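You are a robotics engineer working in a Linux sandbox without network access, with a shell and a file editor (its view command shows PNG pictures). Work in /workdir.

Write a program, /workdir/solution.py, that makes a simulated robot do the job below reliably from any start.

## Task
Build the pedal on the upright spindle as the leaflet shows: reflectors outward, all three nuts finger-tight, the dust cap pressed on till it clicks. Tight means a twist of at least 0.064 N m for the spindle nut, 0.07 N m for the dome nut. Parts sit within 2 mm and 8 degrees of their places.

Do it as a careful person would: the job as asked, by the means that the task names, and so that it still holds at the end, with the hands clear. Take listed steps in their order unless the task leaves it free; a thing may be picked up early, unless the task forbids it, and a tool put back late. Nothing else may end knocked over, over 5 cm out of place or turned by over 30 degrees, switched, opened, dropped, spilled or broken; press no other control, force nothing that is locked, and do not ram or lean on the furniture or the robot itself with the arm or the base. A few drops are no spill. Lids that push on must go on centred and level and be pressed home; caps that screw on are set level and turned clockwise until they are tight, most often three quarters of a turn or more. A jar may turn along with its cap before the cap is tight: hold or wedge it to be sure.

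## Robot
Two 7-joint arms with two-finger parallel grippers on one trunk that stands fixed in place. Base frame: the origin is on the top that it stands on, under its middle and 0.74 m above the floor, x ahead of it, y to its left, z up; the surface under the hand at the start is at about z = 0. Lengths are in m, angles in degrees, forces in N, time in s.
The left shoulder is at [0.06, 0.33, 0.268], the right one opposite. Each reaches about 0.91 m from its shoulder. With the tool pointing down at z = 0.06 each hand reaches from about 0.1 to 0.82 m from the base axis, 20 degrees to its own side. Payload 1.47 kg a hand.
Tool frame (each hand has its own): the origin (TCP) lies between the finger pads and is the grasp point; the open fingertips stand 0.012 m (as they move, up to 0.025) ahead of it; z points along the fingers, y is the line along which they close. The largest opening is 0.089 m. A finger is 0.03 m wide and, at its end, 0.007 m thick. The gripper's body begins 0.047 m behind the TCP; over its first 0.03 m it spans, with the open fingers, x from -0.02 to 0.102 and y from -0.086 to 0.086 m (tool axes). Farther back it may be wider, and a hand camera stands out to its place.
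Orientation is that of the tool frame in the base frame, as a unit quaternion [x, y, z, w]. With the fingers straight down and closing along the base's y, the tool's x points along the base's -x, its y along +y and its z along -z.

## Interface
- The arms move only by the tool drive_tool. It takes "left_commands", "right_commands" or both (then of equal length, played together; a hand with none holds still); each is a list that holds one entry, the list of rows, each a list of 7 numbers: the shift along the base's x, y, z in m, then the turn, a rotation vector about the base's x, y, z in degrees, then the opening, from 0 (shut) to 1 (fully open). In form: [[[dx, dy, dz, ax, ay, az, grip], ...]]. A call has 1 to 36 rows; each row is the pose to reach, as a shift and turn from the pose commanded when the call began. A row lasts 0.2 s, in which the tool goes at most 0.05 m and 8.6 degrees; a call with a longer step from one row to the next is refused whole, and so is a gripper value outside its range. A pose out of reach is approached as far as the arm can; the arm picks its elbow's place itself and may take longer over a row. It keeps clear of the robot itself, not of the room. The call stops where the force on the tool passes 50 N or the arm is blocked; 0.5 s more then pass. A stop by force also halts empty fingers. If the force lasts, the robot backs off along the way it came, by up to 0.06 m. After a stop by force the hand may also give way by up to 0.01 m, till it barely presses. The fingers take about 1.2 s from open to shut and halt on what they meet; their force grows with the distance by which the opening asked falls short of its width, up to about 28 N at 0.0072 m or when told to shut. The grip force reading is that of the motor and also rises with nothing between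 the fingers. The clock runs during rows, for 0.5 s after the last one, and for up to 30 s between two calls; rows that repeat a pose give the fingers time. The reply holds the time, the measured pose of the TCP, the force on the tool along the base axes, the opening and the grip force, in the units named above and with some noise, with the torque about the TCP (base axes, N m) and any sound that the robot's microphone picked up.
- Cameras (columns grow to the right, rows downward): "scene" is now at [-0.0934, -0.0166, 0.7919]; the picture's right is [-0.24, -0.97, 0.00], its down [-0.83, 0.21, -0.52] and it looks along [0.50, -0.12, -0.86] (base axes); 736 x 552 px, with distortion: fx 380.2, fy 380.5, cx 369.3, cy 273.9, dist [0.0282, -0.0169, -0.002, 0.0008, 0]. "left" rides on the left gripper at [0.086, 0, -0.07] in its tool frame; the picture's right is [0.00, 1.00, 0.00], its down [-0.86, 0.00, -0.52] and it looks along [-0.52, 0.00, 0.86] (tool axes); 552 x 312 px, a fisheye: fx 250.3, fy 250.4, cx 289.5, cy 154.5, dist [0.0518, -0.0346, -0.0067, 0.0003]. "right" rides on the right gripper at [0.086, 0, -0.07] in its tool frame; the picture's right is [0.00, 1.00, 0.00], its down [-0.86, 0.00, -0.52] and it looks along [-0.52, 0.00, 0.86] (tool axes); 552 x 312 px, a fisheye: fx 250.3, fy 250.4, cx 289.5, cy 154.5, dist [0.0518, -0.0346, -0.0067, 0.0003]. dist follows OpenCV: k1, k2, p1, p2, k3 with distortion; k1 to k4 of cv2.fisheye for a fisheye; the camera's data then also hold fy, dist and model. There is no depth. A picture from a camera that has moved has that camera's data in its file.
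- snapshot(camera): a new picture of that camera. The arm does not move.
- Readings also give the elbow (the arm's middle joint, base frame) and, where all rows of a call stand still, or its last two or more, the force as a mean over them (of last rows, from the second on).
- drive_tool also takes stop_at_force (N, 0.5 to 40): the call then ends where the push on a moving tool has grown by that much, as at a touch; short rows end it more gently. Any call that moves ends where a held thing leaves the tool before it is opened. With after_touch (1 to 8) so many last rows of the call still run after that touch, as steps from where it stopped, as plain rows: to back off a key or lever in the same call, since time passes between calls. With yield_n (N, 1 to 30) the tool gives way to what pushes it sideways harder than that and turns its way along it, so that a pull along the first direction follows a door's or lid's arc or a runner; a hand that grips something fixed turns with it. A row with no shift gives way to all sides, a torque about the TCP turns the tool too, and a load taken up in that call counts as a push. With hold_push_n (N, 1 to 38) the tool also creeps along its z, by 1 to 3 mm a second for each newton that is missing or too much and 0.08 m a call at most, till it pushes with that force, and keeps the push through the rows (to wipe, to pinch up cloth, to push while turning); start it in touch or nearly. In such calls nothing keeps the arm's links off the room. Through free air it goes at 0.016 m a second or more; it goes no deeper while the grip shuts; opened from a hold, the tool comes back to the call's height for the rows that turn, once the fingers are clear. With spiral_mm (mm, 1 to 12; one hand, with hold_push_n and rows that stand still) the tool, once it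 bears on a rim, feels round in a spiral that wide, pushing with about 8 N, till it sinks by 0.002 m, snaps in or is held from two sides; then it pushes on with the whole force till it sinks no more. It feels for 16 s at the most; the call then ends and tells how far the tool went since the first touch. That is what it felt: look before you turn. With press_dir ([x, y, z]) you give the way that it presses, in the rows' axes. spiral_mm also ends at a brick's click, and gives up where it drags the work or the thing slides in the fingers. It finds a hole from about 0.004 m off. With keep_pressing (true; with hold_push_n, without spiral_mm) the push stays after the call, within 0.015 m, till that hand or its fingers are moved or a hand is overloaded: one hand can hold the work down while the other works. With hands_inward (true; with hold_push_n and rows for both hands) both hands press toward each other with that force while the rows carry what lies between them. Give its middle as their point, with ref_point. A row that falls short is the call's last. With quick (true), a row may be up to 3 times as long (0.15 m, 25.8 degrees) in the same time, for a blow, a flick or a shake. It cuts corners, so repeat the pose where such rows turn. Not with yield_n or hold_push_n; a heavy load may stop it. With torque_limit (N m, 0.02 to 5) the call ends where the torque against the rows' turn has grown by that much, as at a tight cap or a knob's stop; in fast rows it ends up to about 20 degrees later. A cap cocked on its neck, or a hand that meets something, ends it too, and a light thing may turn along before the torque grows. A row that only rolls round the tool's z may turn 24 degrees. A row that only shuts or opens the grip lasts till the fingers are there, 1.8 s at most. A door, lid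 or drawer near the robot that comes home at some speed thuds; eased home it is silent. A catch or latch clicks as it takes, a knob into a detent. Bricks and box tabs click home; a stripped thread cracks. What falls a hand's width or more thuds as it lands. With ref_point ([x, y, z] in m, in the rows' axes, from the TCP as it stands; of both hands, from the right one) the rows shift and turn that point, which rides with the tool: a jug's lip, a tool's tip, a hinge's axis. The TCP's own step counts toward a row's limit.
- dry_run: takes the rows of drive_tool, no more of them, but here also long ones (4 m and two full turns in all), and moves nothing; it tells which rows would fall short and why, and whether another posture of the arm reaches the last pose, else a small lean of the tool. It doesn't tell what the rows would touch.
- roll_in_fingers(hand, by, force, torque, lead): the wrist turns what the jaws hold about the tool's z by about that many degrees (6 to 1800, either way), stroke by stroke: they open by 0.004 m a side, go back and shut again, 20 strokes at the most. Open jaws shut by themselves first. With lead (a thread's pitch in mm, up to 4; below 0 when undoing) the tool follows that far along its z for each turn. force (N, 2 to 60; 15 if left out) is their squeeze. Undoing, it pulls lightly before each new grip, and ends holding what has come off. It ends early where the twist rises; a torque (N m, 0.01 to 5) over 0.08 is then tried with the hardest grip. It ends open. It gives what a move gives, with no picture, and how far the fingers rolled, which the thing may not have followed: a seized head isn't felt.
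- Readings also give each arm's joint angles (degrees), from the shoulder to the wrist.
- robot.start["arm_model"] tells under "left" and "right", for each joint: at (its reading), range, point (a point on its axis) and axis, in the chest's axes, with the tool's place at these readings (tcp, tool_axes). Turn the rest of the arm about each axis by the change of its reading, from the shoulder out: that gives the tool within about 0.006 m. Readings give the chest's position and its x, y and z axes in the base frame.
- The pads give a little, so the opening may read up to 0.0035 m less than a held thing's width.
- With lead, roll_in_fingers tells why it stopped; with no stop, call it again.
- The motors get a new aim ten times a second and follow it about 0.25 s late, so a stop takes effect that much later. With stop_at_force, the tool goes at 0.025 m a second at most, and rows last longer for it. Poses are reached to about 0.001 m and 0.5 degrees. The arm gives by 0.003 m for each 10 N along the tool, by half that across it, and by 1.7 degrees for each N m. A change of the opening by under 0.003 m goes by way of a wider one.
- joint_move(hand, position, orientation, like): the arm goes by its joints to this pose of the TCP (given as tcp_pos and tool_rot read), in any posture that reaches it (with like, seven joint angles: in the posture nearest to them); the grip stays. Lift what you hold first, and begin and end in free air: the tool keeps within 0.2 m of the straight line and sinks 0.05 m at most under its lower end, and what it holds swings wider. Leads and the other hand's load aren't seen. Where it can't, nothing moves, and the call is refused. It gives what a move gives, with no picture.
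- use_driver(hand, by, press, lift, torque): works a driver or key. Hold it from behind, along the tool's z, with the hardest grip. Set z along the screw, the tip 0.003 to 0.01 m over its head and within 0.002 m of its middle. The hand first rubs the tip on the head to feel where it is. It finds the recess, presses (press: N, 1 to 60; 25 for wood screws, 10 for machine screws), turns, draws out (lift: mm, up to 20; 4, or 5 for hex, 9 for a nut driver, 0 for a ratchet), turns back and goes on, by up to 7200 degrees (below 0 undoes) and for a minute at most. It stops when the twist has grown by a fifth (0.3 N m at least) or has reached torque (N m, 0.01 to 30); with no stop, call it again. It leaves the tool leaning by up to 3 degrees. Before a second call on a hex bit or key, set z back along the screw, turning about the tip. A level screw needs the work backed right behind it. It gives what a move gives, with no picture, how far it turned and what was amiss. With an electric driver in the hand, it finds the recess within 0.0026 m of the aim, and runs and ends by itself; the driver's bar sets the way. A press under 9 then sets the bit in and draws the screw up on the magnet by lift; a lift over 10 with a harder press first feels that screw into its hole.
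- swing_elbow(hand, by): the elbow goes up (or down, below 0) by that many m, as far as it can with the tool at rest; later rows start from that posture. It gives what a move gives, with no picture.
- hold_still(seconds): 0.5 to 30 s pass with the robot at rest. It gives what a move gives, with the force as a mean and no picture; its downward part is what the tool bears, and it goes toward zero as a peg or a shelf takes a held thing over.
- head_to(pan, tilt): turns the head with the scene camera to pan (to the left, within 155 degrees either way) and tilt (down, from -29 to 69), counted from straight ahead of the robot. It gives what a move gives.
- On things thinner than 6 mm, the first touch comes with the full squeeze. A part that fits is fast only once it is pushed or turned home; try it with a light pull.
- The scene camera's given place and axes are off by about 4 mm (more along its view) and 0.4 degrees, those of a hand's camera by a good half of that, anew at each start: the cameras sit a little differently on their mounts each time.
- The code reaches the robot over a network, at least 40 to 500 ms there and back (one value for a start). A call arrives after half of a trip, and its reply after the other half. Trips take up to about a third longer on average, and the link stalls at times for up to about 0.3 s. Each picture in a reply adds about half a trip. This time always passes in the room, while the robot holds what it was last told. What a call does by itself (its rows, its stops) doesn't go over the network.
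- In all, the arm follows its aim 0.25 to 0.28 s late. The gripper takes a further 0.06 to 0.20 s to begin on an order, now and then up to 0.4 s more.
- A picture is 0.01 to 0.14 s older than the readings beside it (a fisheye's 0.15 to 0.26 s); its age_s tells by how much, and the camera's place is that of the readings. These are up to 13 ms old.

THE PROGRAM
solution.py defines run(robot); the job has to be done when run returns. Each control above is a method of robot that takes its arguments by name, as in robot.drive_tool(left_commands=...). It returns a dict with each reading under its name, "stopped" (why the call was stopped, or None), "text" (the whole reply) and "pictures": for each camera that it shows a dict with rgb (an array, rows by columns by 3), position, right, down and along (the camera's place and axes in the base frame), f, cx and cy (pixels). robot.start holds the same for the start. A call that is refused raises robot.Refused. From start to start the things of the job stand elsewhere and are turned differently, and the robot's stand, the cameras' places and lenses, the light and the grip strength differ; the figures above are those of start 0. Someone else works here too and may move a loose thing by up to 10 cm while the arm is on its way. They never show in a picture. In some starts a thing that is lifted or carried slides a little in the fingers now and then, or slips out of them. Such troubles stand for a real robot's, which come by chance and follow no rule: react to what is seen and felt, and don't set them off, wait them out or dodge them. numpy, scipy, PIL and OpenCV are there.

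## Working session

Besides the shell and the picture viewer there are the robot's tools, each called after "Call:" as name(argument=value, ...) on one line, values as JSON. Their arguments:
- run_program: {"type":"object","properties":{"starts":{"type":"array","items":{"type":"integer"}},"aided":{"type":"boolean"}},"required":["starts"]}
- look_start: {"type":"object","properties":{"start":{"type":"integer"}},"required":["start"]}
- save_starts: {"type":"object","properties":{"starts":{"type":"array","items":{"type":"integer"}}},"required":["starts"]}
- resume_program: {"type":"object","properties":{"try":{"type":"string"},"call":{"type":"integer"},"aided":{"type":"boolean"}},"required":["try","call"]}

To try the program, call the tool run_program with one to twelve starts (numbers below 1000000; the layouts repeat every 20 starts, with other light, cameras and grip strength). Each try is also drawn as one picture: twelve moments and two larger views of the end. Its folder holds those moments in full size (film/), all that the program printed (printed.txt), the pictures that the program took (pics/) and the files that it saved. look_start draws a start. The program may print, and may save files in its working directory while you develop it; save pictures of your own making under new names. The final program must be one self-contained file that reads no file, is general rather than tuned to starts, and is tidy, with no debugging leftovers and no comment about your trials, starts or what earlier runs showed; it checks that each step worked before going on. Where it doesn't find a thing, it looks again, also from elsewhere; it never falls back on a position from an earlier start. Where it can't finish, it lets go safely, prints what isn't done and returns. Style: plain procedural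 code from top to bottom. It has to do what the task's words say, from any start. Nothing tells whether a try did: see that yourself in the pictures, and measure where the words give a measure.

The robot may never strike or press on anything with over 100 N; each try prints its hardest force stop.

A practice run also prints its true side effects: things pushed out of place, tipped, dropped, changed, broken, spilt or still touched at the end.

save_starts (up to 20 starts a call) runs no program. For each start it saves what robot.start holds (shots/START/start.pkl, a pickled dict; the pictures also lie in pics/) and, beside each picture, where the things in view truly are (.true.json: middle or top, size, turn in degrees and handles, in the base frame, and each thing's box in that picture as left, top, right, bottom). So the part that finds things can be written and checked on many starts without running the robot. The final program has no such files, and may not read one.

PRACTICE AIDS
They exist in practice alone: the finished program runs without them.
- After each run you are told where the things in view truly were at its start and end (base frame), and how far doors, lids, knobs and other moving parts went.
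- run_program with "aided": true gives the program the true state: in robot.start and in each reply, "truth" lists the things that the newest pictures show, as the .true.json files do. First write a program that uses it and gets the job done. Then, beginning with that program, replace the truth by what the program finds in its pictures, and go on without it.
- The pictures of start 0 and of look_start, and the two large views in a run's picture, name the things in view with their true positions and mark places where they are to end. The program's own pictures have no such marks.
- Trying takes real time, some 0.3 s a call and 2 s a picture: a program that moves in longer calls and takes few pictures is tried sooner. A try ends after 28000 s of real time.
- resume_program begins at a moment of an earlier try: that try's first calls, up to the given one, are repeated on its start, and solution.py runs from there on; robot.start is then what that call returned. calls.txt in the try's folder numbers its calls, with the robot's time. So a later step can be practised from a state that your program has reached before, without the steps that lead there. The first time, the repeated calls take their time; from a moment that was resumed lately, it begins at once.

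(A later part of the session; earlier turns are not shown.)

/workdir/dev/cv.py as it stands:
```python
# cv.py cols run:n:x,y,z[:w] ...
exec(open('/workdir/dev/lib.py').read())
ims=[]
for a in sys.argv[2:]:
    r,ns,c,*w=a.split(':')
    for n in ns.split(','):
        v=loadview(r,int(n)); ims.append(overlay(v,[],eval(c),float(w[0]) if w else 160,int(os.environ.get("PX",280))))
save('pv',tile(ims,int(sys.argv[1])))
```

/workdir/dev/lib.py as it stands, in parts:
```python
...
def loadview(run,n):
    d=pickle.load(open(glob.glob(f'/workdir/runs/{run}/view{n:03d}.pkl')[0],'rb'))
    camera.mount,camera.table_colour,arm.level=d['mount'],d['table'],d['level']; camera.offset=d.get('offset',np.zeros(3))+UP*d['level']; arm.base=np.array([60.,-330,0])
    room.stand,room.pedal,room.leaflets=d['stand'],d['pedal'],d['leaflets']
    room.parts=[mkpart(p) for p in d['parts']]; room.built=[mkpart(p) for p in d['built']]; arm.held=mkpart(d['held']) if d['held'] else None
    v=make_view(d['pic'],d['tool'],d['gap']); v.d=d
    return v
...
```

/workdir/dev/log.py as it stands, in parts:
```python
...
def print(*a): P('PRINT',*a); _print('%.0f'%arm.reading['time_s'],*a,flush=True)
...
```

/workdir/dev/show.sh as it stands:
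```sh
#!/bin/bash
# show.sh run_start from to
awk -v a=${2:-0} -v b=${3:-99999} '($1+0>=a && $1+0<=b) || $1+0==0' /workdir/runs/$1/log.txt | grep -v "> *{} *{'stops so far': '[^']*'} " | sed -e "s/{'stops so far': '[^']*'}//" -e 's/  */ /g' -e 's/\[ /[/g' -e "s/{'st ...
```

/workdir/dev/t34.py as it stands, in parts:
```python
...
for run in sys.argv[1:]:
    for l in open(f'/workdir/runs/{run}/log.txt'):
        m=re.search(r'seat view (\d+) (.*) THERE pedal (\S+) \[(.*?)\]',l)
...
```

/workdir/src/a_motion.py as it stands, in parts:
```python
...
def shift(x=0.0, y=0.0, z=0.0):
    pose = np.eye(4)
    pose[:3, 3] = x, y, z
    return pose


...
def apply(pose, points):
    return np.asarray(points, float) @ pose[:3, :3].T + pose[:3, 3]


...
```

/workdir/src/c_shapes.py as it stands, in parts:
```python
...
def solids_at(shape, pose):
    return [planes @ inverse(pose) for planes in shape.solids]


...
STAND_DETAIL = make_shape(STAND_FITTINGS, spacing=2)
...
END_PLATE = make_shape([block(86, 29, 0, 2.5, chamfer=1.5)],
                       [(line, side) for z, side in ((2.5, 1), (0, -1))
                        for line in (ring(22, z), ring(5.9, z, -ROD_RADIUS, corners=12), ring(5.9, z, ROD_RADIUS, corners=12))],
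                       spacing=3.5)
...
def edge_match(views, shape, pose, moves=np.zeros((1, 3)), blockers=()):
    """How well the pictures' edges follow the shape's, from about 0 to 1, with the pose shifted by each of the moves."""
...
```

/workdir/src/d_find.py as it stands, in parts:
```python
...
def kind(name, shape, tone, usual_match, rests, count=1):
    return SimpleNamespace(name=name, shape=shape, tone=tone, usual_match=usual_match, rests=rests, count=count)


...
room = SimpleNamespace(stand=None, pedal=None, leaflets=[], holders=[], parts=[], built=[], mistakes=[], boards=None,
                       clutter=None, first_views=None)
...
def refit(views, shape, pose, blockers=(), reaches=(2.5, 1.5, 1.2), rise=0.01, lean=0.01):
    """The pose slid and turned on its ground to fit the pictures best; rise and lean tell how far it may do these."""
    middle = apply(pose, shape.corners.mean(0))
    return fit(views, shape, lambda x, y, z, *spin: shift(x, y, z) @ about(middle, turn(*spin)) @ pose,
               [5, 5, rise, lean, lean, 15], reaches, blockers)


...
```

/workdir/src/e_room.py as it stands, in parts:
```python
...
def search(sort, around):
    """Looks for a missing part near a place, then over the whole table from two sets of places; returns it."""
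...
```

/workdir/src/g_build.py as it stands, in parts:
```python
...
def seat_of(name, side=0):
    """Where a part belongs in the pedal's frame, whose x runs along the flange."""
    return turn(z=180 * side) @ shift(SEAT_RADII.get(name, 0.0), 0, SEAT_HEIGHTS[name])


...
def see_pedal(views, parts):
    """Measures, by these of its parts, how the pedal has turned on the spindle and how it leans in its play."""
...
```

```bash
cd /workdir; grep -n "fit_dome_nut" runs/046_start215/log.txt; T=$(grep -m1 "fit_dome_nut" runs/046_start215/log.txt | awk '{print $1}'); dev/show.sh 046_start215 $T 99999 230 | grep -v "held view\|swing_el\|ELBOW" | head -110
```

```text
153:1229.2  fit_dome_nut
223:1792.8  fit_dome_nut
1229.2 seat view 127 end plate THERE pedal 91.6 [0.6 0.4] match 0.70 tone 1.30 raised 0.9 turned -1.0 off [0.2 0.1] 
1229.2 fit_dome_nut
1266.9 close dome nut views 129 n 6 [374. -27.8 5.5] yaw -95 L tilt 0 match 1.21 
1266.9 grip None
1266.9 grip None
1266.9 grip None
1266.9 grip None
1266.9 drag
1294.4 > f3 row 6 z 39.1 side [0.6 0.3] F [-0.5, -0.2, 0.8] T [-0.02, 0.07, 0.02] gap 0.0 
1297.3 > {'hold_push_n': 3} z 37.2 side [9.4 17.1] F [0.0, -0.3, -0.2] T [-0.02, -0.02, 0.03] gap 0.0 
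1322.2 close dome nut views 135 n 3 [373.8 -27.6 5.5] yaw 138 L tilt 0 match 1.33 
1322.2 grip None
1322.2 grip None
1322.2 grip None
1322.2 grip None
1322.2 drag
1344.7 > joint_move {'position': [0.298525365759509, -0.10321327434041246, 0.40034298548267894], 'orientation': [0.0013202383351677116, 0.9399060495663957, 0.0005100596519873144, -0.34143024880403045], 'like': [43.51481338404978, 
1366.7 > f3 row 6 z 39.2 side [0.6 0.2] F [-1.0, 0.0, 0.8] T [-0.01, 0.0, -0.01] gap 0.0 
1369.6 > {'hold_push_n': 3} z 36.8 side [13.3 14.2] F [-0.7, -0.3, 0.4] T [0.04, 0.03, 0.03] gap 0.0 
1395.5 close dome nut views 138 n 3 [381. -26.4 5.5] yaw -87 L tilt 0 match 1.42 
1395.5 grip None
1395.5 grip None
1395.5 grip None
1395.5 grip None
1395.5 drag
1422.9 > f3 row 3 z 39.4 side [0.3 -0.2] F [-0.4, -0.7, 1.3] T [0.0, -0.03, -0.02] gap 0.0 
1425.9 > {'hold_push_n': 3} z 38.8 side [16.9 10.6] F [0.0, -0.4, 0.3] T [0.0, -0.01, 0.03] gap 0.0 
1470.3 close dome nut views 141 n 6 [392.9 -19. 5.5] yaw -77 L tilt 0 match 1.08 
1470.3 grip None
1470.3 grip None
1470.3 grip None
1470.3 grip yaw -256 lean 45 point [-12. 0. 21.4] roll 120 clear [1, 6]
1504.8 > f2 row 8 z 28.5 side [-0.3 -0.1] F [1.1, -0.5, -0.1] T [-0.04, 0.0, 0.03] gap 21.7 
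1507.1 shut gap 12.5 z 28.6 27.8
1511.2 picked gap 12.5 lean [0. 0.] foot [395. -26.3 96.7] 
1511.2 put_down 0.0
1524.0 > f2.5 row 9 z 28.5 side [0. -0.1] F [-0.4, 0.1, 0.2] T [0.0, 0.03, -0.02] gap 12.5 foot [225.2 -100.5 5.4] 
1560.9 close dome nut views 150 n 6 [221.9 -95. 5.5] yaw -35 L tilt 0 match 1.05 
1560.9 grip yaw -239 lean 55 point [-12. 0. 21.4] roll 123 clear [6, 5]
1580.1 > f2 row 7 z 26.9 side [0.1 0.1] F [-0.6, -0.7, 0.7] T [0.01, -0.03, 0.01] gap 21.8 
1582.2 shut gap 13.0 z 26.9 28.0
1586.7 picked gap 13.0 lean [-0. 0.] foot [225.1 -100.7 156.7] 
1586.7 put_down -63
1599.2 > f2.5 row 8 z 27.5 side [0.1 0.1] F [-0.4, -0.2, 0.0] T [0.01, -0.01, -0.02] gap 13.0 foot [444.7 -200. 2.6] 
1615.7 close dome nut views 159 n 3 [444.3 -201.9 6.5] yaw 34 tilt 0 match 0.85 
1615.7 grip yaw -116 lean -0 point [-8. 0. 21.4] roll -46 clear [6, 6]
1631.4 shut gap 10.9 z 26.5 27.5
1635.2 picked gap 10.9 lean [0. 0.] foot [444.7 -202. 18.9] 
1651.3 > f2.5 row 15 z 144.2 side [0.4 0.7] F [0.2, 0.3, 1.2] T [0.02, 0.04, 0.03] gap 10.9 foot [349.5 -47.3 118. ] 
1651.3 hangs lower by 0.5
1656.1 in [0.1 0.6 -2.8] foot [347.8 -50. 114.7] 
1660.0 > {'torque_limit': 0.12, 'hold_push_n': 2} z 141.1 side [13.1 1. ] F [0.5, -1.6, 0.2] T [-0.06, -0.03, 0.02] gap 10.8 
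1669.3 > {'torque_limit': 0.12, 'hold_push_n': 2} z 140.6 side [13.9 0.6] F [0.2, 0.0, 2.7] T [-0.06, 0.01, 0.0] gap 11.0 
1678.9 > {'torque_limit': 0.12, 'hold_push_n': 2} z 139.8 side [14.6 0.7] F [0.1, -0.9, 0.8] T [0.01, 0.0, -0.03] gap 10.6 
1727.5 stroke 8 F [0.0, -1.8, 0.1] T [-0.03, 0.0, 0.01] gap 10.9 | barrel 
1757.7 > {'torque_limit': 0.12} row 15 (right hand): the torque grew by the amount asked; the commanded pose is now the me z 138.8 side [14. 1.6] F [-0.3, -1.4, -0.6] T [-0.02, 0.0, 0.04] gap 11.2 
1757.7 stroke 11 F [-0.3, -1.4, -0.6] T [-0.02, 0.0, 0.04] gap 11.2 | barrel 
1764.7 > {'torque_limit': 0.12} row 4 (right hand): the torque grew by the amount asked; the commanded pose is now the mea z 139.0 side [2.7 1.1] F [1.6, -0.8, 0.0] T [-0.03, -0.01, 0.04] gap 12.6 
1764.7 stroke 12 F [1.6, -0.8, 0.0] T [-0.03, -0.01, 0.04] gap 12.6 | barrel 
1777.4 push_down
1790.1 > {'hold_push_n': 3} z 149.3 side [0.1 -0.2] F [-0.1, 0.4, 2.8] T [0.03, 0.01, 0.04] gap 0.0 
1792.8 pushed 1.0
1792.8 seat view 166 dome nut THERE pedal 81.8 [-0.3 -0.1] match 0.00 tone 1.30 raised 1.0 turned 0.0 off [0. -0.] 
1792.8 fit_dome_nut
1812.4 close dome nut views 168 n 3 [501.6 -59.1 6.5] yaw 46 tilt 0 match 0.86 
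1812.4 grip yaw 16 lean -0 point [8. 0. 21.4] roll -150 clear [4, 6]
1831.0 shut gap 11.3 z 27.8 27.6
1835.0 picked gap 11.3 lean [-0. -0.] foot [502.2 -59.3 27.3] 
1849.3 > f2.5 row 10 z 145.6 side [0.4 0. ] F [-0.5, 1.0, 0.2] T [0.02, 0.04, 0.0] gap 11.3 foot [345.9 -106.9 118.1] 
1849.3 hangs lower by 0.7
1854.1 in [-0.2 -0.7 -2.8] foot [343.3 -109.5 114.6] 
1858.0 > {'torque_limit': 0.12, 'hold_push_n': 2} z 142.0 side [-11.8 1.2] F [0.9, 1.1, 2.5] T [0.08, 0.02, 0.03] gap 11.3 
1867.5 > {'torque_limit': 0.12, 'hold_push_n': 2} z 140.9 side [-14.2 2.5] F [-0.4, -1.0, 0.1] T [-0.03, 0.01, 0.0] gap 11.3 
1877.0 > {'torque_limit': 0.12, 'hold_push_n': 2} z 141.1 side [-14.2 2.4] F [-0.4, 1.0, 0.3] T [0.06, 0.04, 0.07] gap 10.8 
1886.5 stroke 16 F [0.1, 0.8, 0.6] T [0.05, -0.03, -0.01] gap 10.8 | barrel 
1962.2 stroke 24 F [0.8, -0.2, -0.9] T [-0.01, -0.07, -0.02] gap 10.7 | barrel 
2007.5 > {'torque_limit': 0.12} row 3 (right hand): the torque grew by the amount asked; the commanded pose is now the mea z 137.7 side [-2.6 -1.4] F [0.0, 0.4, 1.3] T [-0.03, 0.02, 0.03] gap 11.4 
2007.5 stroke 29 F [0.0, 0.4, 1.3] T [-0.03, 0.02, 0.03] gap 11.4 | barrel 
2012.5 > {'torque_limit': 0.12} row 6 (right hand): the torque grew by the amount asked; the commanded pose is now the mea z 137.7 side [-3.1 -2.3] F [-0.7, -0.6, 0.0] T [-0.02, -0.01, 0.02] gap 11.1 
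2012.5 stroke 30 F [-0.7, -0.6, 0.0] T [-0.02, -0.01, 0.02] gap 11.1 | barrel 
2025.2 push_down
2037.6 > {'hold_push_n': 3} z 147.9 side [0.1 0.3] F [-0.7, -1.3, 3.3] T [-0.03, 0.0, 0.0] gap 0.1 
2040.3 pushed -0.3
2040.3 seat view 175 dome nut THERE pedal 74.2 [1.3 -0.4] match 0.00 tone 1.30 raised -0.3 turned 0.0 off [-0. 0.] 
2040.3 fit_dust_cap
2040.3 square_pedal
2040.3 turn_by 15.836472752055073
2068.1 seat view 177 end plate THERE pedal 88.9 [0.9 0.5] match 0.81 tone 1.37 raised -0.2 turned 0.6 off [-0.1 0.2] 
2108.0 close dust cap views 179 n 6 [156.9 30.9 9.8] yaw 3 tilt 0 match 1.01 
2108.0 grip yaw -147 lean -0 point [0. 0. 18.4] roll 8 clear [6, 6]
2125.2 shut gap 25.3 z 31.7 28.2
2129.2 picked gap 25.3 lean [-0. 0.] foot [156.7 30.1 19.5] 
2143.4 slid foot [347.4 -81.2 120.6] 
2147.7 > f4 row 10 z 151.5 side [0.1 0.2] F [0.0, 0.3, 0.7] T [0.0, -0.04, 0.01] gap 25.3 foot [347.3 -80.6 120. ] 
2152.9 in [-0.8 0.1 -2.2] foot [347.2 -80. 117.3] 
2156.2 mend_dust_cap
2156.2 push_down 14
2165.0 > {'hold_push_n': 14} {'heard': 'snap'} z 159.6 side [0.9 -0.1] F [-2.1, -2.7, 12.8] T [-0.08, 0.08, -0.02] gap 0.1 
2167.5 pushed -0.1
2176.0 seat view 189 dust cap THERE pedal 89.0 [0.9 0.2] match 0.75 tone 1.77 raised 0.1 turned -7.4 off [0.4 0.5] 
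2176.0 square_pedal
2176.0 PRINT The pedal is built.
2181.1 PRINT END real 1428 cpu 49 elbow 0.36
```

```bash
cd /workdir; for r in runs/04[156]_start*; do echo -n "$(basename $r): "; awk '/stroke [0-9]+ /{s=$3} /seat view.*dome nut/{for(i=1;i<=NF;i++) if($i=="raised") printf "[%s %s] ", s,$(i+1)}' $r/log.txt; echo; done
```

```text
041_start104: [20 -1.2] [40 -0.9] 
041_start105: [20 -1.1] [40 -1.0] 
041_start106: [20 -0.8] [40 -1.1] 
041_start107: [20 -0.7] [40 -1.1] 
041_start108: [20 -1.1] [40 -0.7] 
041_start109: [20 -1.0] [40 -1.2] 
041_start110: [20 -1.1] [40 -0.3] 
041_start111: [20 -0.9] [40 -0.5] 
041_start112: [20 -1.1] [40 -1.1] 
041_start113: [20 -0.5] [40 -0.8] 
045_start124: [ -6.4] [ -6.7] [20 -0.8] [20 -6.1] [20 -6.1] 
045_start125: [20 -0.7] [40 -0.8] 
045_start129: [20 -1.1] [40 -0.7] 
045_start130: [20 -0.8] [40 -1.1] 
045_start131: [20 -0.9] [40 -0.5] 
045_start133: [20 -0.9] [40 -0.8] 
045_start134: [20 -0.8] [40 -1.2] 
045_start137: [20 -0.7] [40 -1.1] 
045_start138: [20 -1.0] [40 -0.8] 
045_start139: [20 -1.1] [40 -0.8] 
046_start200: [20 -1.1] [40 -0.8] 
046_start201: [20 -1.0] [40 -0.9] 
046_start202: [20 -1.2] [40 -1.1] 
046_start203: [20 -1.0] [40 -1.1] 
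046_start204: [20 -1.1] [40 -0.9] 
046_start207: [20 -0.6] [40 -0.8] 
046_start212: [ -6.0] [ -6.3] [20 -1.1] [20 -6.4] [20 -6.2] [20 -6.1] [20 -6.3] [40 -0.9] 
046_start215: [12 1.0] [30 -0.3] 
046_start216: [20 -1.2] [40 -0.9] 
046_start218: [20 -0.9] [40 -0.6] 
```

```bash
cd /workdir; dev/show.sh 046_start215 600 1230 200 | grep -v "held view\|swing_el\|ELBOW\|grip \|shut gap" | tail -62;  for r in runs/04[156]_start*; do echo -n "$(basename $r): "; awk '/fit_end_plate/{on=1} on&&/ slid/{print $0 | "sed -e \"s/.*foot//\" | tr -d \"\\n\""; close("sed -e \"s/.*foot//\" | tr -d \"\\n\"")} /fit_dome/{on=0} /seat view.*end plate/{for(i=1;i<=NF;i++) if($i=="raised") printf " %s",$(i+1)}' $r/log.txt; echo; done
```

```text
 636.4 > roll_in_fingers {'by': 1800, 'lead': 1.25, 'force': 15, 'torque': 0.12} {'fingers rolled': 940.0, 'strokes': 6} z 149.6 side [-0.5 -0.8] F [-0.1, -0.1, -0.1] T [-0.02, 0.01, -0.03] gap 21.1 
 659.8 > roll_in_fingers {'by': 1800, 'lead': 1.25, 'force': 15, 'torque': 0.12} the twist at the wrist rose to the torque asked for {'fingers rolled': 86.0, 'strokes': 3} z 149.4 side [1.1 0.6] F [-0
 670.4 seat view 64 spindle nut THERE pedal 90.0 [-0.2 -0.7] match 0.94 tone 1.80 raised 0.6 turned 15.8 off [0.4 -0.2] 
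 670.4 fit_tread
 686.7 close tread views 66 n 3 [420.4 -262.9 31. ] yaw 138 tilt 0 match 1.16 
 705.4 picked gap 24.1 lean [-0. -0.] foot [420.3 -263.1 20.7] 
 721.4 in [0.1 -0.8 -4.8] foot [347.9 -52.5 112.8] 
 723.1 > f5 row 4 z 175.4 side [0.5 0.2] F [0.3, 0.2, -0.2] T [-0.03, -0.02, 0.01] gap 24.1 foot [348.4 -52.3 109. ] 
 728.6 > f5 row 9 z 176.2 side [0.2 0.7] F [-0.1, 0.9, 1.7] T [0.02, 0.02, -0.02] gap 24.1 foot [348.1 -52.3 109.8] 
 734.2 > f5 row 8 z 176.2 side [0.5 0.4] F [0.6, 1.4, 1.4] T [0.0, -0.01, 0.03] gap 24.1 foot [348.1 -52.8 109.8] 
 739.7 > f5 row 9 z 176.4 side [-0.1 0.5] F [0.2, 1.4, 1.4] T [0.07, -0.02, 0.01] gap 24.1 foot [347.7 -52.7 110. ] 
 752.6 slid foot [347.3 -52.8 46.4] 
 766.2 seat view 73 tread THERE pedal 91.0 [0.2 -0.8] match 0.89 tone 2.37 raised -1.0 turned -1.4 off [-0.6 -0.1] 
 766.2 fit_tread
 788.9 close tread views 75 n 3 [410. -355.2 31. ] yaw 155 tilt 0 match 1.12 
 812.1 picked gap 23.9 lean [-0. 0.] foot [409.7 -355.2 19.5] 
 812.1 put_down 0.0
 825.1 > f2.5 row 8 z 61.0 side [0.1 0.4] F [-0.7, -0.4, 0.3] T [0.01, 0.01, -0.01] gap 23.9 foot [226.3 -88.7 0.6] 
 844.5 close tread views 81 n 3 [226.3 -88.3 31. ] yaw -150 tilt 0 match 1.14 
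 863.1 picked gap 24.1 lean [-0. 0.] foot [226.3 -88.8 19.5] 
 879.1 in [0.1 1.4 -5.8] foot [348.8 -108.5 111.8] 
 880.7 > f5 row 3 z 174.5 side [0.7 -0.9] F [-1.1, 0.9, 0.3] T [-0.03, 0.02, -0.02] gap 24.1 foot [349.5 -109.4 109.2] 
 886.0 > f5 row 7 z 175.6 side [0.2 -0.4] F [-1.1, 0.5, 0.9] T [-0.05, -0.03, 0.03] gap 24.1 foot [348. -108.8 110.3] 
 891.1 > f5 row 7 z 175.4 side [1.2 0.2] F [-0.9, -0.3, 0.7] T [-0.03, 0.02, -0.01] gap 24.1 foot [349.3 -108.5 110.1] 
 896.3 > f5 row 7 z 175.5 side [0.6 -0.2] F [-0.6, 0.0, 0.4] T [-0.01, 0.01, -0.01] gap 24.1 foot [348.6 -108.4 110.2] 
 901.4 > f5 row 7 z 175.6 side [0.4 -0.3] F [-0.1, -0.1, -0.1] T [-0.01, 0.01, -0.02] gap 24.1 foot [348.2 -108.4 110.3] 
 914.7 slid foot [349. -109.3 46.7] 
 929.1 seat view 88 tread THERE pedal 91.5 [0.1 0.2] match 1.09 tone 1.95 raised -0.1 turned -0.4 off [-0.1 0. ] 
 929.1 fit_reflector
 944.4 seat view 90 tread THERE pedal 91.9 [-0. 0.2] match 0.87 tone 2.43 raised -0.2 turned -1.4 off [-0.3 0.1] 
 960.6 close reflector views 93 n 3 [267. -206.3 40.5] yaw 21 tilt 0 match 1.15 
 979.5 picked gap 2.8 lean [0.4 -0.3] foot [267.1 -205.5 43.2] 
 994.8 > f2.0 row 9 z 178.6 side [0.1 0.6] F [-0.8, -1.1, 0.2] T [-0.03, -0.02, 0.0] gap 2.8 foot [346.9 -42.6 107.4] 
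1000.5 in [0.4 0.3 -4.5] foot [347.2 -42.5 103.9] 
1005.8 slid foot [346.9 -42.1 71.5] 
1018.9 seat view 100 reflector THERE pedal 91.9 [0.2 0.1] match 1.31 tone 2.23 raised -1.0 turned -2.2 off [0.5 -0.3] 
1018.9 fit_reflector
1035.2 seat view 102 tread THERE pedal 91.5 [0.2 0.4] match 1.01 tone 2.46 raised -0.3 turned -1.1 off [0.1 0.3] 
1053.6 close reflector views 105 n 3 [288.2 -266.7 40.5] yaw 20 tilt 0 match 1.26 
1070.9 picked gap 2.9 lean [-0.1 0.1] foot [288.7 -266.5 43.9] 
1085.9 > f2.0 row 10 z 179.0 side [0.1 0. ] F [0.8, -0.4, 1.5] T [0.03, -0.01, -0.05] gap 2.9 foot [349.3 -117. 107.9] 
1091.6 in [-0.6 -0.8 -5.4] foot [348.6 -118. 103. ] 
1096.9 slid foot [348.4 -118.1 71.9] 
1109.2 seat view 112 reflector THERE pedal 91.6 [0.1 -0.1] match 1.04 tone 2.23 raised -0.6 turned -1.2 off [0.7 -1.2] 
1109.2 fit_end_plate
1123.4 seat view 114 tread THERE pedal 91.4 [0.1 0.1] match 1.02 tone 2.25 raised -0.1 turned -1.0 off [0.1 0.1] 
1137.6 seat view 117 tread THERE pedal 91.3 [0.1 0. ] match 1.06 tone 2.48 raised -0.3 turned -1.2 off [0. 0.1] 
1159.7 close end plate views 120 n 3 [226.4 -254.8 19.3] yaw 110 tilt 0 match 0.98 
1177.5 > f2 row 9 z 37.4 side [0. 0.3] F [-0.4, -0.3, 0.2] T [0.01, -0.03, -0.02] gap 37.9 
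1183.6 picked gap 28.8 lean [-0. 0.] foot [225.9 -254.8 46. ] 
1203.0 > f3 row 7 z 140.0 side [0.2 0.2] F [-0.2, 0.9, 0.8] T [-0.01, -0.04, 0.0] gap 28.8 foot [348.6 -79.4 119.8] 
1206.8 > f3 row 8 z 140.0 side [0. 0.5] F [1.1, -0.4, 0.6] T [-0.02, 0.01, 0.0] gap 28.8 foot [348.3 -79.3 119.8] 
1213.5 in [-0.2 0.3 -6.8] foot [347.8 -79.8 112.7] 
1216.0 slid foot [348. -79.6 109.1] 
1229.2 seat view 127 end plate THERE pedal 91.6 [0.6 0.4] match 0.70 tone 1.30 raised 0.9 turned -1.0 off [0.2 0.1] 
1229.2 fit_dome_nut
041_start104:  [ 347.4 -179.9  108.9]  1.0 0.0
041_start105:  [ 248.6 -128.8  109.3]  -0.5 -0.6
041_start106:  [ 298.6 -130.4  108.1]  -0.3 -0.5
041_start107:  [ 298.6 -129.6  107.6]  -0.2 -0.5
041_start108:  [ 347.4 -129.7  110. ]  -0.8 -0.3
041_start109:  [ 348.1 -379.4  107.8]  -1.0 -0.7
041_start110:  [247.9 -80.7 108.7]  -1.0 -0.3
041_start111:  [ 348.3 -130.9  109. ]  -0.7 -0.8
041_start112:  [ 347.3 -181.9  108.1]  -0.4 0.0
041_start113:  [ 247.7 -128.6  108.6]  -1.3 -1.4
045_start124:  [ 347.6 -180.8  108.2]  -0.5
045_start125:  [ 247.9 -130.2  108.3]  -0.2 -0.6
045_start129:  [ 348.4 -379.3  108.1]  -0.4 -0.5
045_start130:  [247.8 -79.  109.4]  -0.8 -0.4
045_start131:  [ 347.8 -131.3  108.8]  -0.5 -0.7
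045_start133:  [ 247.6 -129.9  108. ]  -0.8 -0.5
045_start134:  [348.2 -80.4 108. ]  -0.8 -1.2
045_start137:  [ 347.7 -180.9  107.9]  -0.9 -1.0
045_start138:  [ 297.3 -129.1  107.8]  -0.9 -0.9
045_start139:  [ 347.8 -230.2  109.3]  -1.2 -0.5
046_start200:  [ 347.8 -130.8  108.5]  -0.6 -0.8
046_start201:  [347.4 -80.6 108.7]  0.0 -0.3
046_start202:  [ 297.9 -230.1  108.7]  -0.4 -0.2 -0.5
046_start203:  [ 348.2 -181.1  108.5]  -0.6 -1.1
046_start204:  [ 348.8 -179.8  108.5]  -0.6 -0.5
046_start207:  [ 297.5 -129.7  108.3]  -1.1 -1.4
046_start212:  [ 348.1 -180.2  108.2]  -0.4 -0.7
046_start215:  [348.  -79.6 109.1]  0.9 -0.2
046_start216:  [ 298.4 -130.2  109.7]  0.8 -0.4
046_start218:  [ 298.  -129.7  109. ]  -0.8 -0.6
```

```bash
cd /workdir; export OMP_NUM_THREADS=1; PX=400 python3 dev/cv.py 3 046_start215:127,128,166,167,177,178:348,-80,110:110
```

```text
(no output)
```

View /workdir/pics/pv.png

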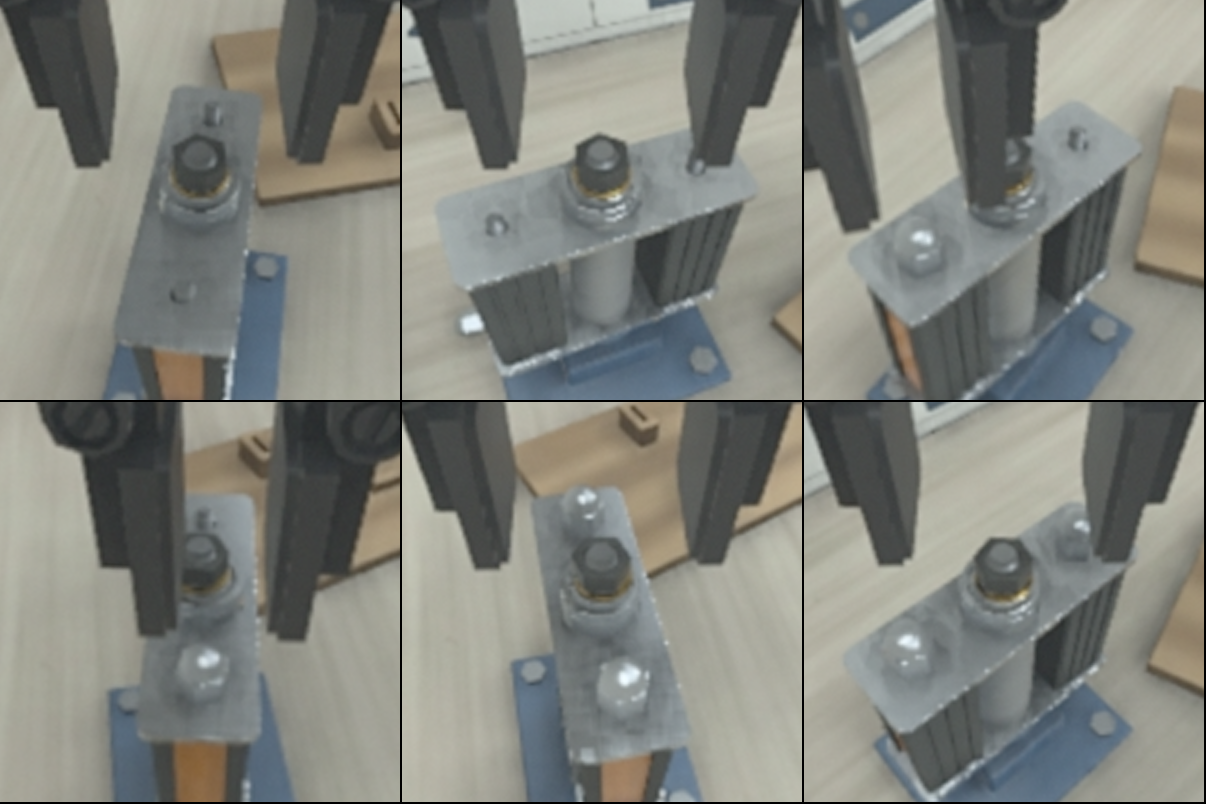

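```bash
cd /workdir; export OMP_NUM_THREADS=1 OPENBLAS_NUM_THREADS=1; sed -n 93,123p src/c_shapes.py; cat > dev/t122.py <<'E'
import re
exec(open('/workdir/dev/lib.py').read())
for run in sys.argv[1:]:
    for l in open(f'/workdir/runs/{run}/log.txt'):
        m=re.search(r'seat view (\d+) (end plate|dome nut|dust cap)',l)
        if not m: continue
        n=int(m[1]); V=[loadview(run,j) for j in (n,n+1)]
        B=[b for b in room.built if b.kind.name in('barrel','tread')]
        see_pedal(V,B); P=room.pedal@seat_of('end plate')
        bl=solids_at(STAND_DETAIL,room.stand)+[pl for o in B for pl in solids_at(o.kind.shape,room.pedal@o.seat)]
        best=max(((edge_match(V,END_PLATE,Q,blockers=bl)[0],Q) for z in(-.5,.5,1.5) for Q in [refit(V,END_PLATE,shift(z=z)@P,bl,rise=2,lean=3)]),key=lambda e:e[0]); Q=best[1]
        bl2=solids_at(END_PLATE,Q)
        o=[(refit(V,b.kind.shape,room.pedal@b.seat,bl2+[pl for o in B if o is not b for pl in solids_at(o.kind.shape,room.pedal@o.seat)],rise=2)[2,3]-b.seat[2,3]) for b in B]
        print(run,n,m[2],'%.2f'%best[0],'z at rods/sides',apply(Q,[(29,0,0),(-29,0,0),(0,14,0),(0,-14,0)])[:,2]-108.5,'barrel,treads',np.array(o))
E
python3 dev/t122.py 046_start215 046_start216 041_start104 046_start200 046_start201; PX=600 python3 dev/cv.py 2 046_start215:128,166,175,178:348,-80,105:100
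```

```text
                     spacing=8)
LEAFLET.edges = LEAFLET.edges[LEAFLET.edges[:, 0, 0] < 0.506 * LEAFLET.edges[:, 0, 2] + 1]
LARGE_BEARING = make_shape([cylinder(22, 0, 6)], [(ring(d, z), side) for d in (10, 13.4, 18.8)
                                                  for z, side in ((6, 1), (0, -1))])
SMALL_BEARING = make_shape([cylinder(16, 0, 5, corners=24)], [(ring(8.2, z, corners=20), side)
                                                              for z, side in ((5, 1), (0, -1))])
WASHER = make_shape([cylinder(15, 0, 1.8, corners=24)], [(ring(8.4, z, corners=20), side)
                                                         for z, side in ((1.8, 1), (0, -1))])
SPINDLE_NUT = make_shape([hexagon(13, 0, 6.5)], [(ring(8.4, z, corners=20), side)
                                                 for z, side in ((6.5, 1), (0, -1))], spacing=1.5)
BARREL = make_shape([block(86, 29, 8, 10.5, chamfer=1.5), cylinder(21, 10.5, 83.5), cylinder(26, 0, 8)]
                    + [cylinder(5, 10.5, 81.5, x, corners=16) for x in (-ROD_RADIUS, ROD_RADIUS)],
                    [(ring(16.5, 83.5), 1)], spacing=3.5)
TREAD = make_shape([block(18.6, 24, 0, 62, -2.7), block(5.4, 3.7, 0, 62, 9.3, 10.15), block(5.4, 3.7, 0, 62, 9.3, -10.15),
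                    block(1.7, 1.8, 0, 62, 11.15, 7.4), block(1.7, 1.8, 0, 62, 11.15, -7.4)],
                   [(ring(6, z, corners=12), side) for z, side in ((62, 1), (0, -1))])
TREAD_END = SimpleNamespace(edges=TREAD.edges[TREAD.edges[:, 0, 2] > 61.9], solids=TREAD.solids)
REFLECTOR = make_shape([block(3, 16, 0, 61)])
END_PLATE = make_shape([block(86, 29, 0, 2.5, chamfer=1.5)],
                       [(line, side) for z, side in ((2.5, 1), (0, -1))
                        for line in (ring(22, z), ring(5.9, z, -ROD_RADIUS, corners=12), ring(5.9, z, ROD_RADIUS, corners=12))],
                       spacing=3.5)
DOME_NUT = make_shape([hexagon(11, 0, 8.5), np.vstack([ring(10.4 * np.cos(a), 8.5 + 4.7 * np.sin(a), corners=16)
                                                       for a in (0, 0.45, 0.9, 1.35)])],
                      [(ring(5, 0, corners=10), -1)], spacing=1.8)
DUST_CAP = make_shape([np.vstack([cylinder(25, 0, 18), ring(14, 19.5)])], [(ring(21, 0), -1)])
CAP_UPSIDE_DOWN = shift(z=19.5) @ turn(x=180)
HOLDER_SLOT = np.array([(x, y, LEDGE_TOP) for x, y in ((2, 8.5), (-2, 8.5), (-2, -8.5), (2, -8.5))])
PEG = make_shape([cylinder(12, 0, 27, corners=8)])
HOLDERS = {"reflector": make_shape([block(12, 26, BOARD_TOP, LEDGE_TOP, chamfer=2)], [(HOLDER_SLOT, 1)]),
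           "end plate": make_shape([block(6, 24, 0, 18, x) for x in (-19, 19)])}
046_start215 127 end plate 0.60 z at rods/sides [ 1.52 -0.    0.78  0.73] barrel,treads [-0.68 -0.32 -0.79]
046_start215 166 dome nut 0.57 z at rods/sides [1.66 1.76 1.63 1.79] barrel,treads [-0.22 -1.52 -0.28]
046_start215 175 dome nut 0.64 z at rods/sides [ 1.58 -0.4   0.5   0.68] barrel,treads [ 1.24 -1.28 -1.81]
046_start215 177 end plate 0.60 z at rods/sides [-0.17 -0.05  0.28 -0.5 ] barrel,treads [ 0.85 -1.67 -0.51]
046_start215 189 dust cap 0.55 z at rods/sides [-0.01 -0.36  0.41 -0.78] barrel,treads [-0.95 -0.33 -0.15]
046_start216 138 end plate 0.63 z at rods/sides [ 1.86 -0.19  0.76  0.91] barrel,treads [-0.1   0.33 -0.49]
046_start216 147 dome nut 0.62 z at rods/sides [ 0.47 -0.64  0.03 -0.21] barrel,treads [ 0.11 -0.51  1.24]
046_start216 156 dome nut 0.64 z at rods/sides [-0.24 -0.83 -0.82 -0.25] barrel,treads [1.33 0.13 0.4 ]
046_start216 158 end plate 0.63 z at rods/sides [ 0.09 -0.58 -0.58  0.09] barrel,treads [ 0.27  1.52 -0.83]
046_start216 170 dust cap 0.54 z at rods/sides [-0.14 -0.74 -0.15 -0.74] barrel,treads [-1.28 -0.49  0.09]
046_start216 172 dust cap 0.52 z at rods/sides [-1.75 -1.49 -2.53 -0.71] barrel,treads [-0.96  0.07  0.02]
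041_start104 125 end plate 0.62 z at rods/sides [-0.33  1.61  0.57  0.71] barrel,treads [ 0.5  -2.89 -0.92]
041_start104 134 dome nut 0.63 z at rods/sides [-0.33 -0.48 -0.12 -0.68] barrel,treads [-0.95 -1.25 -0.64]
041_start104 152 dome nut 0.64 z at rods/sides [-0.11 -0.28 -0.46  0.07] barrel,treads [ 1.2  -1.75  0.22]
041_start104 154 end plate 0.62 z at rods/sides [ 0.42 -0.01 -0.13  0.54] barrel,treads [-0.61  0.46 -1.07]
041_start104 163 dust cap 0.60 z at rods/sides [-1.1  -0.8  -1.64 -0.27] barrel,treads [ 2.17 -1.41 -2.45]
046_start200 121 end plate 0.67 z at rods/sides [-0.39 -0.58 -0.73 -0.24] barrel,treads [-0.29 -1.6   0.07]
046_start200 130 dome nut 0.66 z at rods/sides [ 0.08 -0.48 -0.5   0.1 ] barrel,treads [ 2.12 -0.7   0.31]
046_start200 142 dome nut 0.62 z at rods/sides [ 0.11 -0.6  -0.35 -0.14] barrel,treads [ 1.18 -0.36 -0.05]
046_start200 144 end plate 0.64 z at rods/sides [-0.68 -0.94 -1.08 -0.54] barrel,treads [ 0.29 -1.05 -1.09]
046_start200 153 dust cap 0.59 z at rods/sides [-0.16 -0.8  -0.17 -0.79] barrel,treads [ 1.92 -0.15 -0.29]
046_start201 121 end plate 0.66 z at rods/sides [-0.03  0.13 -0.16  0.25] barrel,treads [ 0.23  0.11 -0.56]
046_start201 130 dome nut 0.61 z at rods/sides [-0.06 -0.34 -0.11 -0.28] barrel,treads [ 0.43 -0.87 -0.64]
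046_start201 145 dome nut 0.57 z at rods/sides [-0.92 -0.67 -0.21 -1.38] barrel,treads [ 0.4  -1.56 -2.07]
046_start201 147 end plate 0.62 z at rods/sides [-0.05 -0.35 -0.47  0.06] barrel,treads [ 1.39 -1.04  0.02]
046_start201 156 dust cap 0.54 z at rods/sides [-0.03 -0.57  0.13 -0.72] barrel,treads [ 0.92  0.32 -0.98]
```

View /workdir/pics/pv.png

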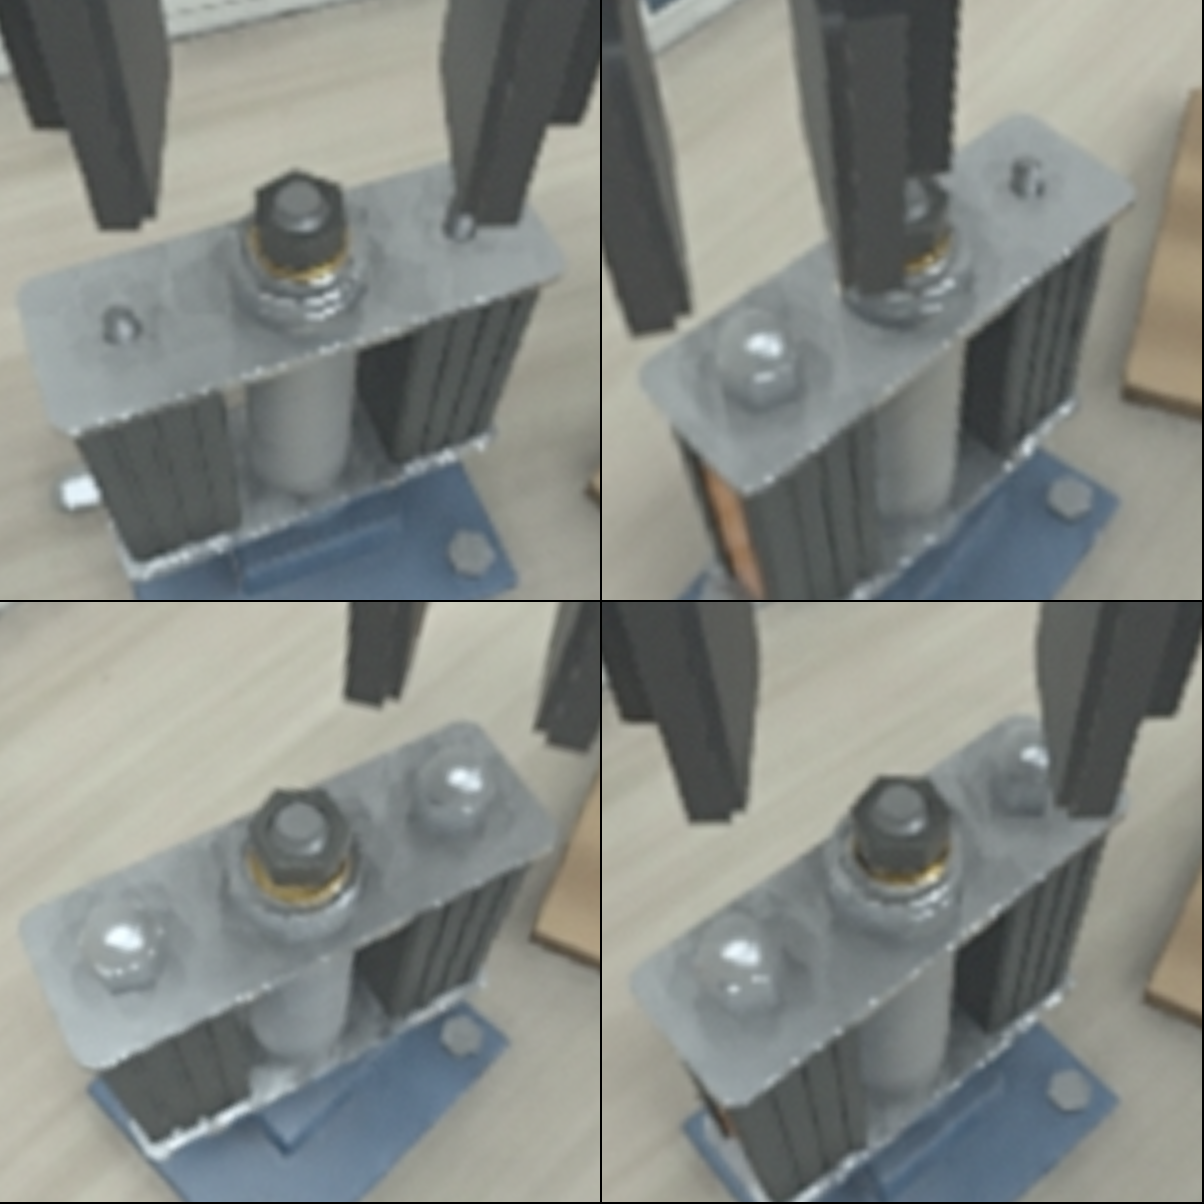

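```bash
cd /workdir; dev/show.sh 046_start202 560 1560 150 | grep -v "swing_el\|ELBOW" | awk '/> f3 row/{n++; if(n%9!=1) next} {print}' | head -75
```

```text
 572.2 > roll_in_fingers {'by': 1800, 'lead': 1.25, 'force': 15, 'torque': 0.12} {'fingers rolled': 1130.0, 'strokes': 7} z 154.0 side [-0.1 -0.6] F [
 631.9 > roll_in_fingers {'by': 1800, 'lead': 1.25, 'force': 15, 'torque': 0.12} {'fingers rolled': 900.0, 'strokes': 6} z 150.3 side [0.4 -0.1] F [-0
 665.5 > roll_in_fingers {'by': 1800, 'lead': 1.25, 'force': 15, 'torque': 0.12} the twist at the wrist rose to the torque asked for {'fingers rolled'
 672.5 seat view 77 spindle nut THERE pedal 90.1 [0. 0.4] match 0.86 tone 1.87 raised 0.3 turned -9.7 off [-0.5 0.1] 
 672.5 fit_tread
 683.3 close tread views 79 n 3 [365. -265.3 31. ] yaw -23 tilt 0 match 0.99 
 683.3 grip yaw -203 lean -0 point [0. 0. 13.9] roll 29 clear [6, 6]
 696.7 shut gap 24.0 z 65.0 28.0
 699.5 held view 83 0.62 d [-0.2 0.4 -0.1] rot [-0.3 -0.1 0.1] foot [363.7 -265.8 19.1] 
 699.5 picked gap 24.0 lean [0. 0.] foot [363.7 -265.8 19.1] 
 704.6 held view 84 0.59 d [0.3 -0. -0.1] rot [-0. 0.3 -0.1] foot [297.9 -200.9 154. ] 
 706.9 held view 85 0.57 d [0.3 -0.1 -0. ] rot [-0. 0.3 -0.2] foot [297. -200.9 126.4] 
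 713.5 in [-0.2 0.9 -5.8] foot [297.6 -199.6 111.7] 
 714.8 > f5 row 4 z 174.5 side [1.1 0.5] F [-0.2, -0.3, 1.1] T [-0.02, -0.03, -0.01] gap 24.0 foot [298.7 -199.1 109.7] 
 719.1 > f5 row 8 z 174.7 side [-0.5 0.2] F [0.6, 0.1, 1.9] T [0.02, 0.0, -0.01] gap 24.0 foot [296.5 -200.2 109.9] 
 723.2 > f5 row 7 z 174.6 side [-0.1 0.4] F [0.0, 0.0, 0.4] T [0.0, -0.01, -0.03] gap 24.0 foot [298. -199.4 109.8] 
 727.4 > f5 row 7 z 174.5 side [1. 0.8] F [-0.1, -0.3, 0.2] T [-0.04, 0.02, 0.01] gap 24.0 foot [298.5 -199. 109.7] 
 738.3 > f5 row 5 z 113.7 side [0.4 0.5] F [-0.6, -0.4, 0.2] T [0.01, -0.01, 0.04] gap 24.0 foot [296.7 -199.7 48.9] 
 743.1 > f5 row 8 z 113.5 side [-0.2 -1.1] F [-0.3, 0.1, -0.1] T [-0.03, 0.01, -0.06] gap 24.0 foot [296. -202. 48.7] 
 747.0 > f5 row 6 z 113.2 side [-0.2 0.2] F [-0.5, 0.2, 0.4] T [0.02, -0.04, -0.04] gap 24.0 foot [296.3 -200.8 48.4] 
 747.0 slid foot [296.3 -200.8 48.4] 
 749.9 > f4 row 7 z 113.7 side [0.3 0.1] F [-0.3, -1.1, 0.4] T [0.0, -0.03, 0.01] gap 24.0 foot [297.7 -200. 48.9] 
 753.3 > f4 row 9 z 113.8 side [1.1 0.1] F [-0.5, -1.0, 0.6] T [0.0, -0.02, 0.04] gap 24.0 foot [297.8 -199.3 49. ] 
 757.9 > f4 row 14 z 110.7 side [-0.9 0.9] F [-0.5, -0.6, -0.6] T [0.06, 0.03, 0.02] gap 24.0 foot [296.8 -200. 45.9] 
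 757.9 in [-0.8 0.5 -3.2] foot [296.8 -200. 45.9] 
 767.3 seat view 86 tread THERE pedal 92.0 [-0.1 1.3] match 1.00 tone 2.36 raised -0.1 turned -0.3 off [0.1 0.1] 
 767.3 fit_tread
 784.3 close tread views 88 n 3 [127.8 -441. 31. ] yaw 73 tilt 0 match 1.02 
 784.3 grip None
 784.3 grip yaw -197 lean -30 point [0. 0. 13.9] roll -46 clear [6, 6]
 795.8 shut gap 23.9 z 64.1 28.2
 798.5 held view 92 0.68 d [-0.3 -0.1 -0.3] rot [0.1 -0. -0.4] foot [127.9 -440.7 19.8] 
 798.5 picked gap 23.9 lean [0. -0.] foot [127.9 -440.7 19.8] 
 798.5 put_down 0.0
 804.8 held view 93 0.63 d [0.2 0.1 -0.1] rot [0.1 0.2 -0.1] foot [406. -240.1 21.4] 
 809.0 > f2.5 row 8 z 64.1 side [-0.4 0.5] F [0.6, 0.3, 0.0] T [-0.02, 0.0, -0.02] gap 23.9 foot [409.1 -237.9 0.4] 
 822.8 close tread views 94 n 3 [408.8 -237.6 31. ] yaw 149 tilt 0 match 1.13 
 822.8 grip yaw -211 lean -0 point [0. 0. 13.9] roll 29 clear [6, 6]
 833.1 shut gap 24.1 z 66.7 28.3
 835.9 held view 98 0.59 d [-0.3 -0.2 -0.2] rot [0.2 -0.1 -0.5] foot [408.7 -238.8 19.7] 
 835.9 picked gap 24.1 lean [-0. -0.] foot [408.7 -238.8 19.7] 
 841.4 held view 99 0.51 d [0.1 -0.3 0.1] rot [0.3 0.1 -0.3] foot [297.5 -257.1 152.6] 
 843.5 held view 100 0.49 d [-0. 0. -0.1] rot [0. 0.1 0.1] foot [296.5 -255.6 125. ] 
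 846.9 > f3 row 3 z 184.5 side [0.1 -0.4] F [-0.1, 0.4, 0.1] T [0.0, -0.01, 0.0] gap 24.1 foot [300.7 -258.2 118.1] 
 867.8 in [-0.3 -0. -5.9] foot [298.5 -257.6 111.8] 
 869.2 > f5 row 3 z 176.5 side [0. 0.1] F [0.8, -1.3, 0.9] T [-0.03, 0.0, 0.0] gap 24.1 foot [298.5 -257.5 110.1] 
 873.4 > f5 row 7 z 176.5 side [0.7 -0.8] F [0.1, 1.2, 0.0] T [-0.01, 0.03, -0.02] gap 24.1 foot [298.1 -258. 110.1] 
 877.1 > f5 row 5 z 178.1 side [0. -0.9] F [-0.3, 0.1, 0.2] T [0.01, -0.01, 0.02] gap 24.1 foot [299.5 -258.5 111.7] 
 885.3 > f5 row 13 z 142.6 side [1.4 -0.9] F [0.2, -2.7, -0.3] T [-0.03, -0.02, 0.01] gap 24.1 foot [298.7 -257.5 76.2] 
 889.4 > f5 row 6 z 143.2 side [0. -0.2] F [0.7, -2.1, 0.1] T [-0.04, 0.02, 0.02] gap 24.1 foot [296.3 -257.5 76.8] 
 893.1 > f5 row 5 z 143.5 side [0.3 0. ] F [0.3, -1.9, -0.2] T [-0.09, -0.01, -0.02] gap 24.1 foot [297.2 -257.3 77.1] 
 897.0 > f5 row 6 z 143.7 side [1.1 -0.5] F [-0.8, -2.5, -0.9] T [-0.07, 0.0, 0.02] gap 24.1 foot [298.3 -257.4 77.3] 
 900.6 > f5 row 4 z 143.8 side [0.7 -0.1] F [0.3, -1.8, -0.1] T [-0.09, -0.01, -0.01] gap 24.1 foot [296.9 -257.2 77.4] 
 910.2 > f5 row 8 z 115.0 side [0.7 0.2] F [0.0, -0.1, 0.7] T [0.05, 0.01, 0.0] gap 24.1 foot [298. -258.4 48.6] 
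 914.1 > f5 row 5 z 115.4 side [1.1 -0.1] F [0.4, -2.1, -0.6] T [0.09, 0.0, -0.02] gap 24.1 foot [297.5 -258. 49. ] 
 918.4 > f5 row 8 z 115.0 side [-0.4 -0.4] F [0.7, 0.0, 0.5] T [0.02, -0.01, 0.01] gap 24.1 foot [297.8 -258.6 48.6] 
 922.4 > f5 row 6 z 115.0 side [-0.3 -0.1] F [-0.5, -0.2, 0.6] T [0.05, 0.0, 0.0] gap 24.1 foot [297.4 -258.4 48.6] 
 926.5 > f5 row 7 z 115.5 side [-0.7 0.1] F [0.7, -0.4, -1.0] T [0.02, 0.01, -0.02] gap 24.1 foot [296.9 -258.3 49.1] 
 931.2 > f5 row 9 z 115.0 side [0.9 -0.2] F [-0.3, 0.3, 1.2] T [0.05, 0.0, 0.01] gap 24.1 foot [299. -259. 48.6] 
 935.4 > f5 row 7 z 114.8 side [0.2 -0.2] F [-0.3, -0.6, 0.3] T [0.01, 0.01, 0.01] gap 24.1 foot [297.4 -258.6 48.4] 
 935.4 slid foot [297.4 -258.6 48.4] 
 937.8 > f4 row 4 z 116.5 side [0.8 0.1] F [-0.5, -3.6, 0.7] T [0.02, 0.02, 0.0] gap 24.1 foot [299.6 -257.8 50.1] 
 940.5 > f4 row 6 z 116.8 side [0.2 0. ] F [-0.2, -3.8, 0.7] T [0.02, 0.04, 0.03] gap 24.1 foot [299.3 -258.2 50.4] 
 943.4 > f4 row 7 z 116.2 side [0.2 -0.1] F [0.3, -2.3, 0.0] T [0.05, 0.02, 0.02] gap 24.1 foot [299.3 -258.1 49.8] 
 946.4 > f4 row 7 z 116.3 side [0. -0.1] F [-1.0, -5.5, 1.1] T [0.05, 0.01, 0.0] gap 24.1 foot [297.8 -258.1 49.9] 
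 948.5 > f4 row 3 z 116.3 side [1.1 0.2] F [0.2, -5.6, 0.0] T [-0.02, -0.02, -0.01] gap 24.1 foot [299.8 -257.5 49.9] 
 951.6 > f4 row 7 z 116.0 side [0.3 -0.1] F [0.9, -4.9, 0.5] T [-0.02, -0.04, -0.03] gap 24.1 foot [299.1 -257.6 49.6] 
 954.2 > f4 row 5 z 116.2 side [1.1 0.1] F [-0.7, -5.2, 0.4] T [0.04, 0.01, -0.02] gap 24.1 foot [298.3 -257.6 49.8] 
 956.1 held view 101 0.31 d [-2.7 0. 2.2] rot [-0.1 -2.9 0.2] foot [298.6 -261.1 48.3] 
 958.7 > f4 row 9 z 116.6 side [1.1 -0.1] F [0.6, -1.8, -0.2] T [0.06, 0.02, 0.02] gap 24.1 foot [299.9 -261. 48. ] 
 962.4 > f4 row 10 z 117.4 side [1.2 -0.2] F [-0.2, -4.7, 0.7] T [-0.26, 0.06, -0.01] gap 24.1 foot [299.1 -258.9 48.7] 
 964.7 > f4 row 3 z 117.8 side [-0.2 -0.1] F [0.6, -6.0, 0.8] T [-0.26, 0.01, -0.02] gap 24.1 foot [297.8 -257.8 49.1] 
 964.7 TROUBLE the tread finds no way on
 964.7 PRINT Trying again: the tread finds no way on.
 964.7 free_hand
```

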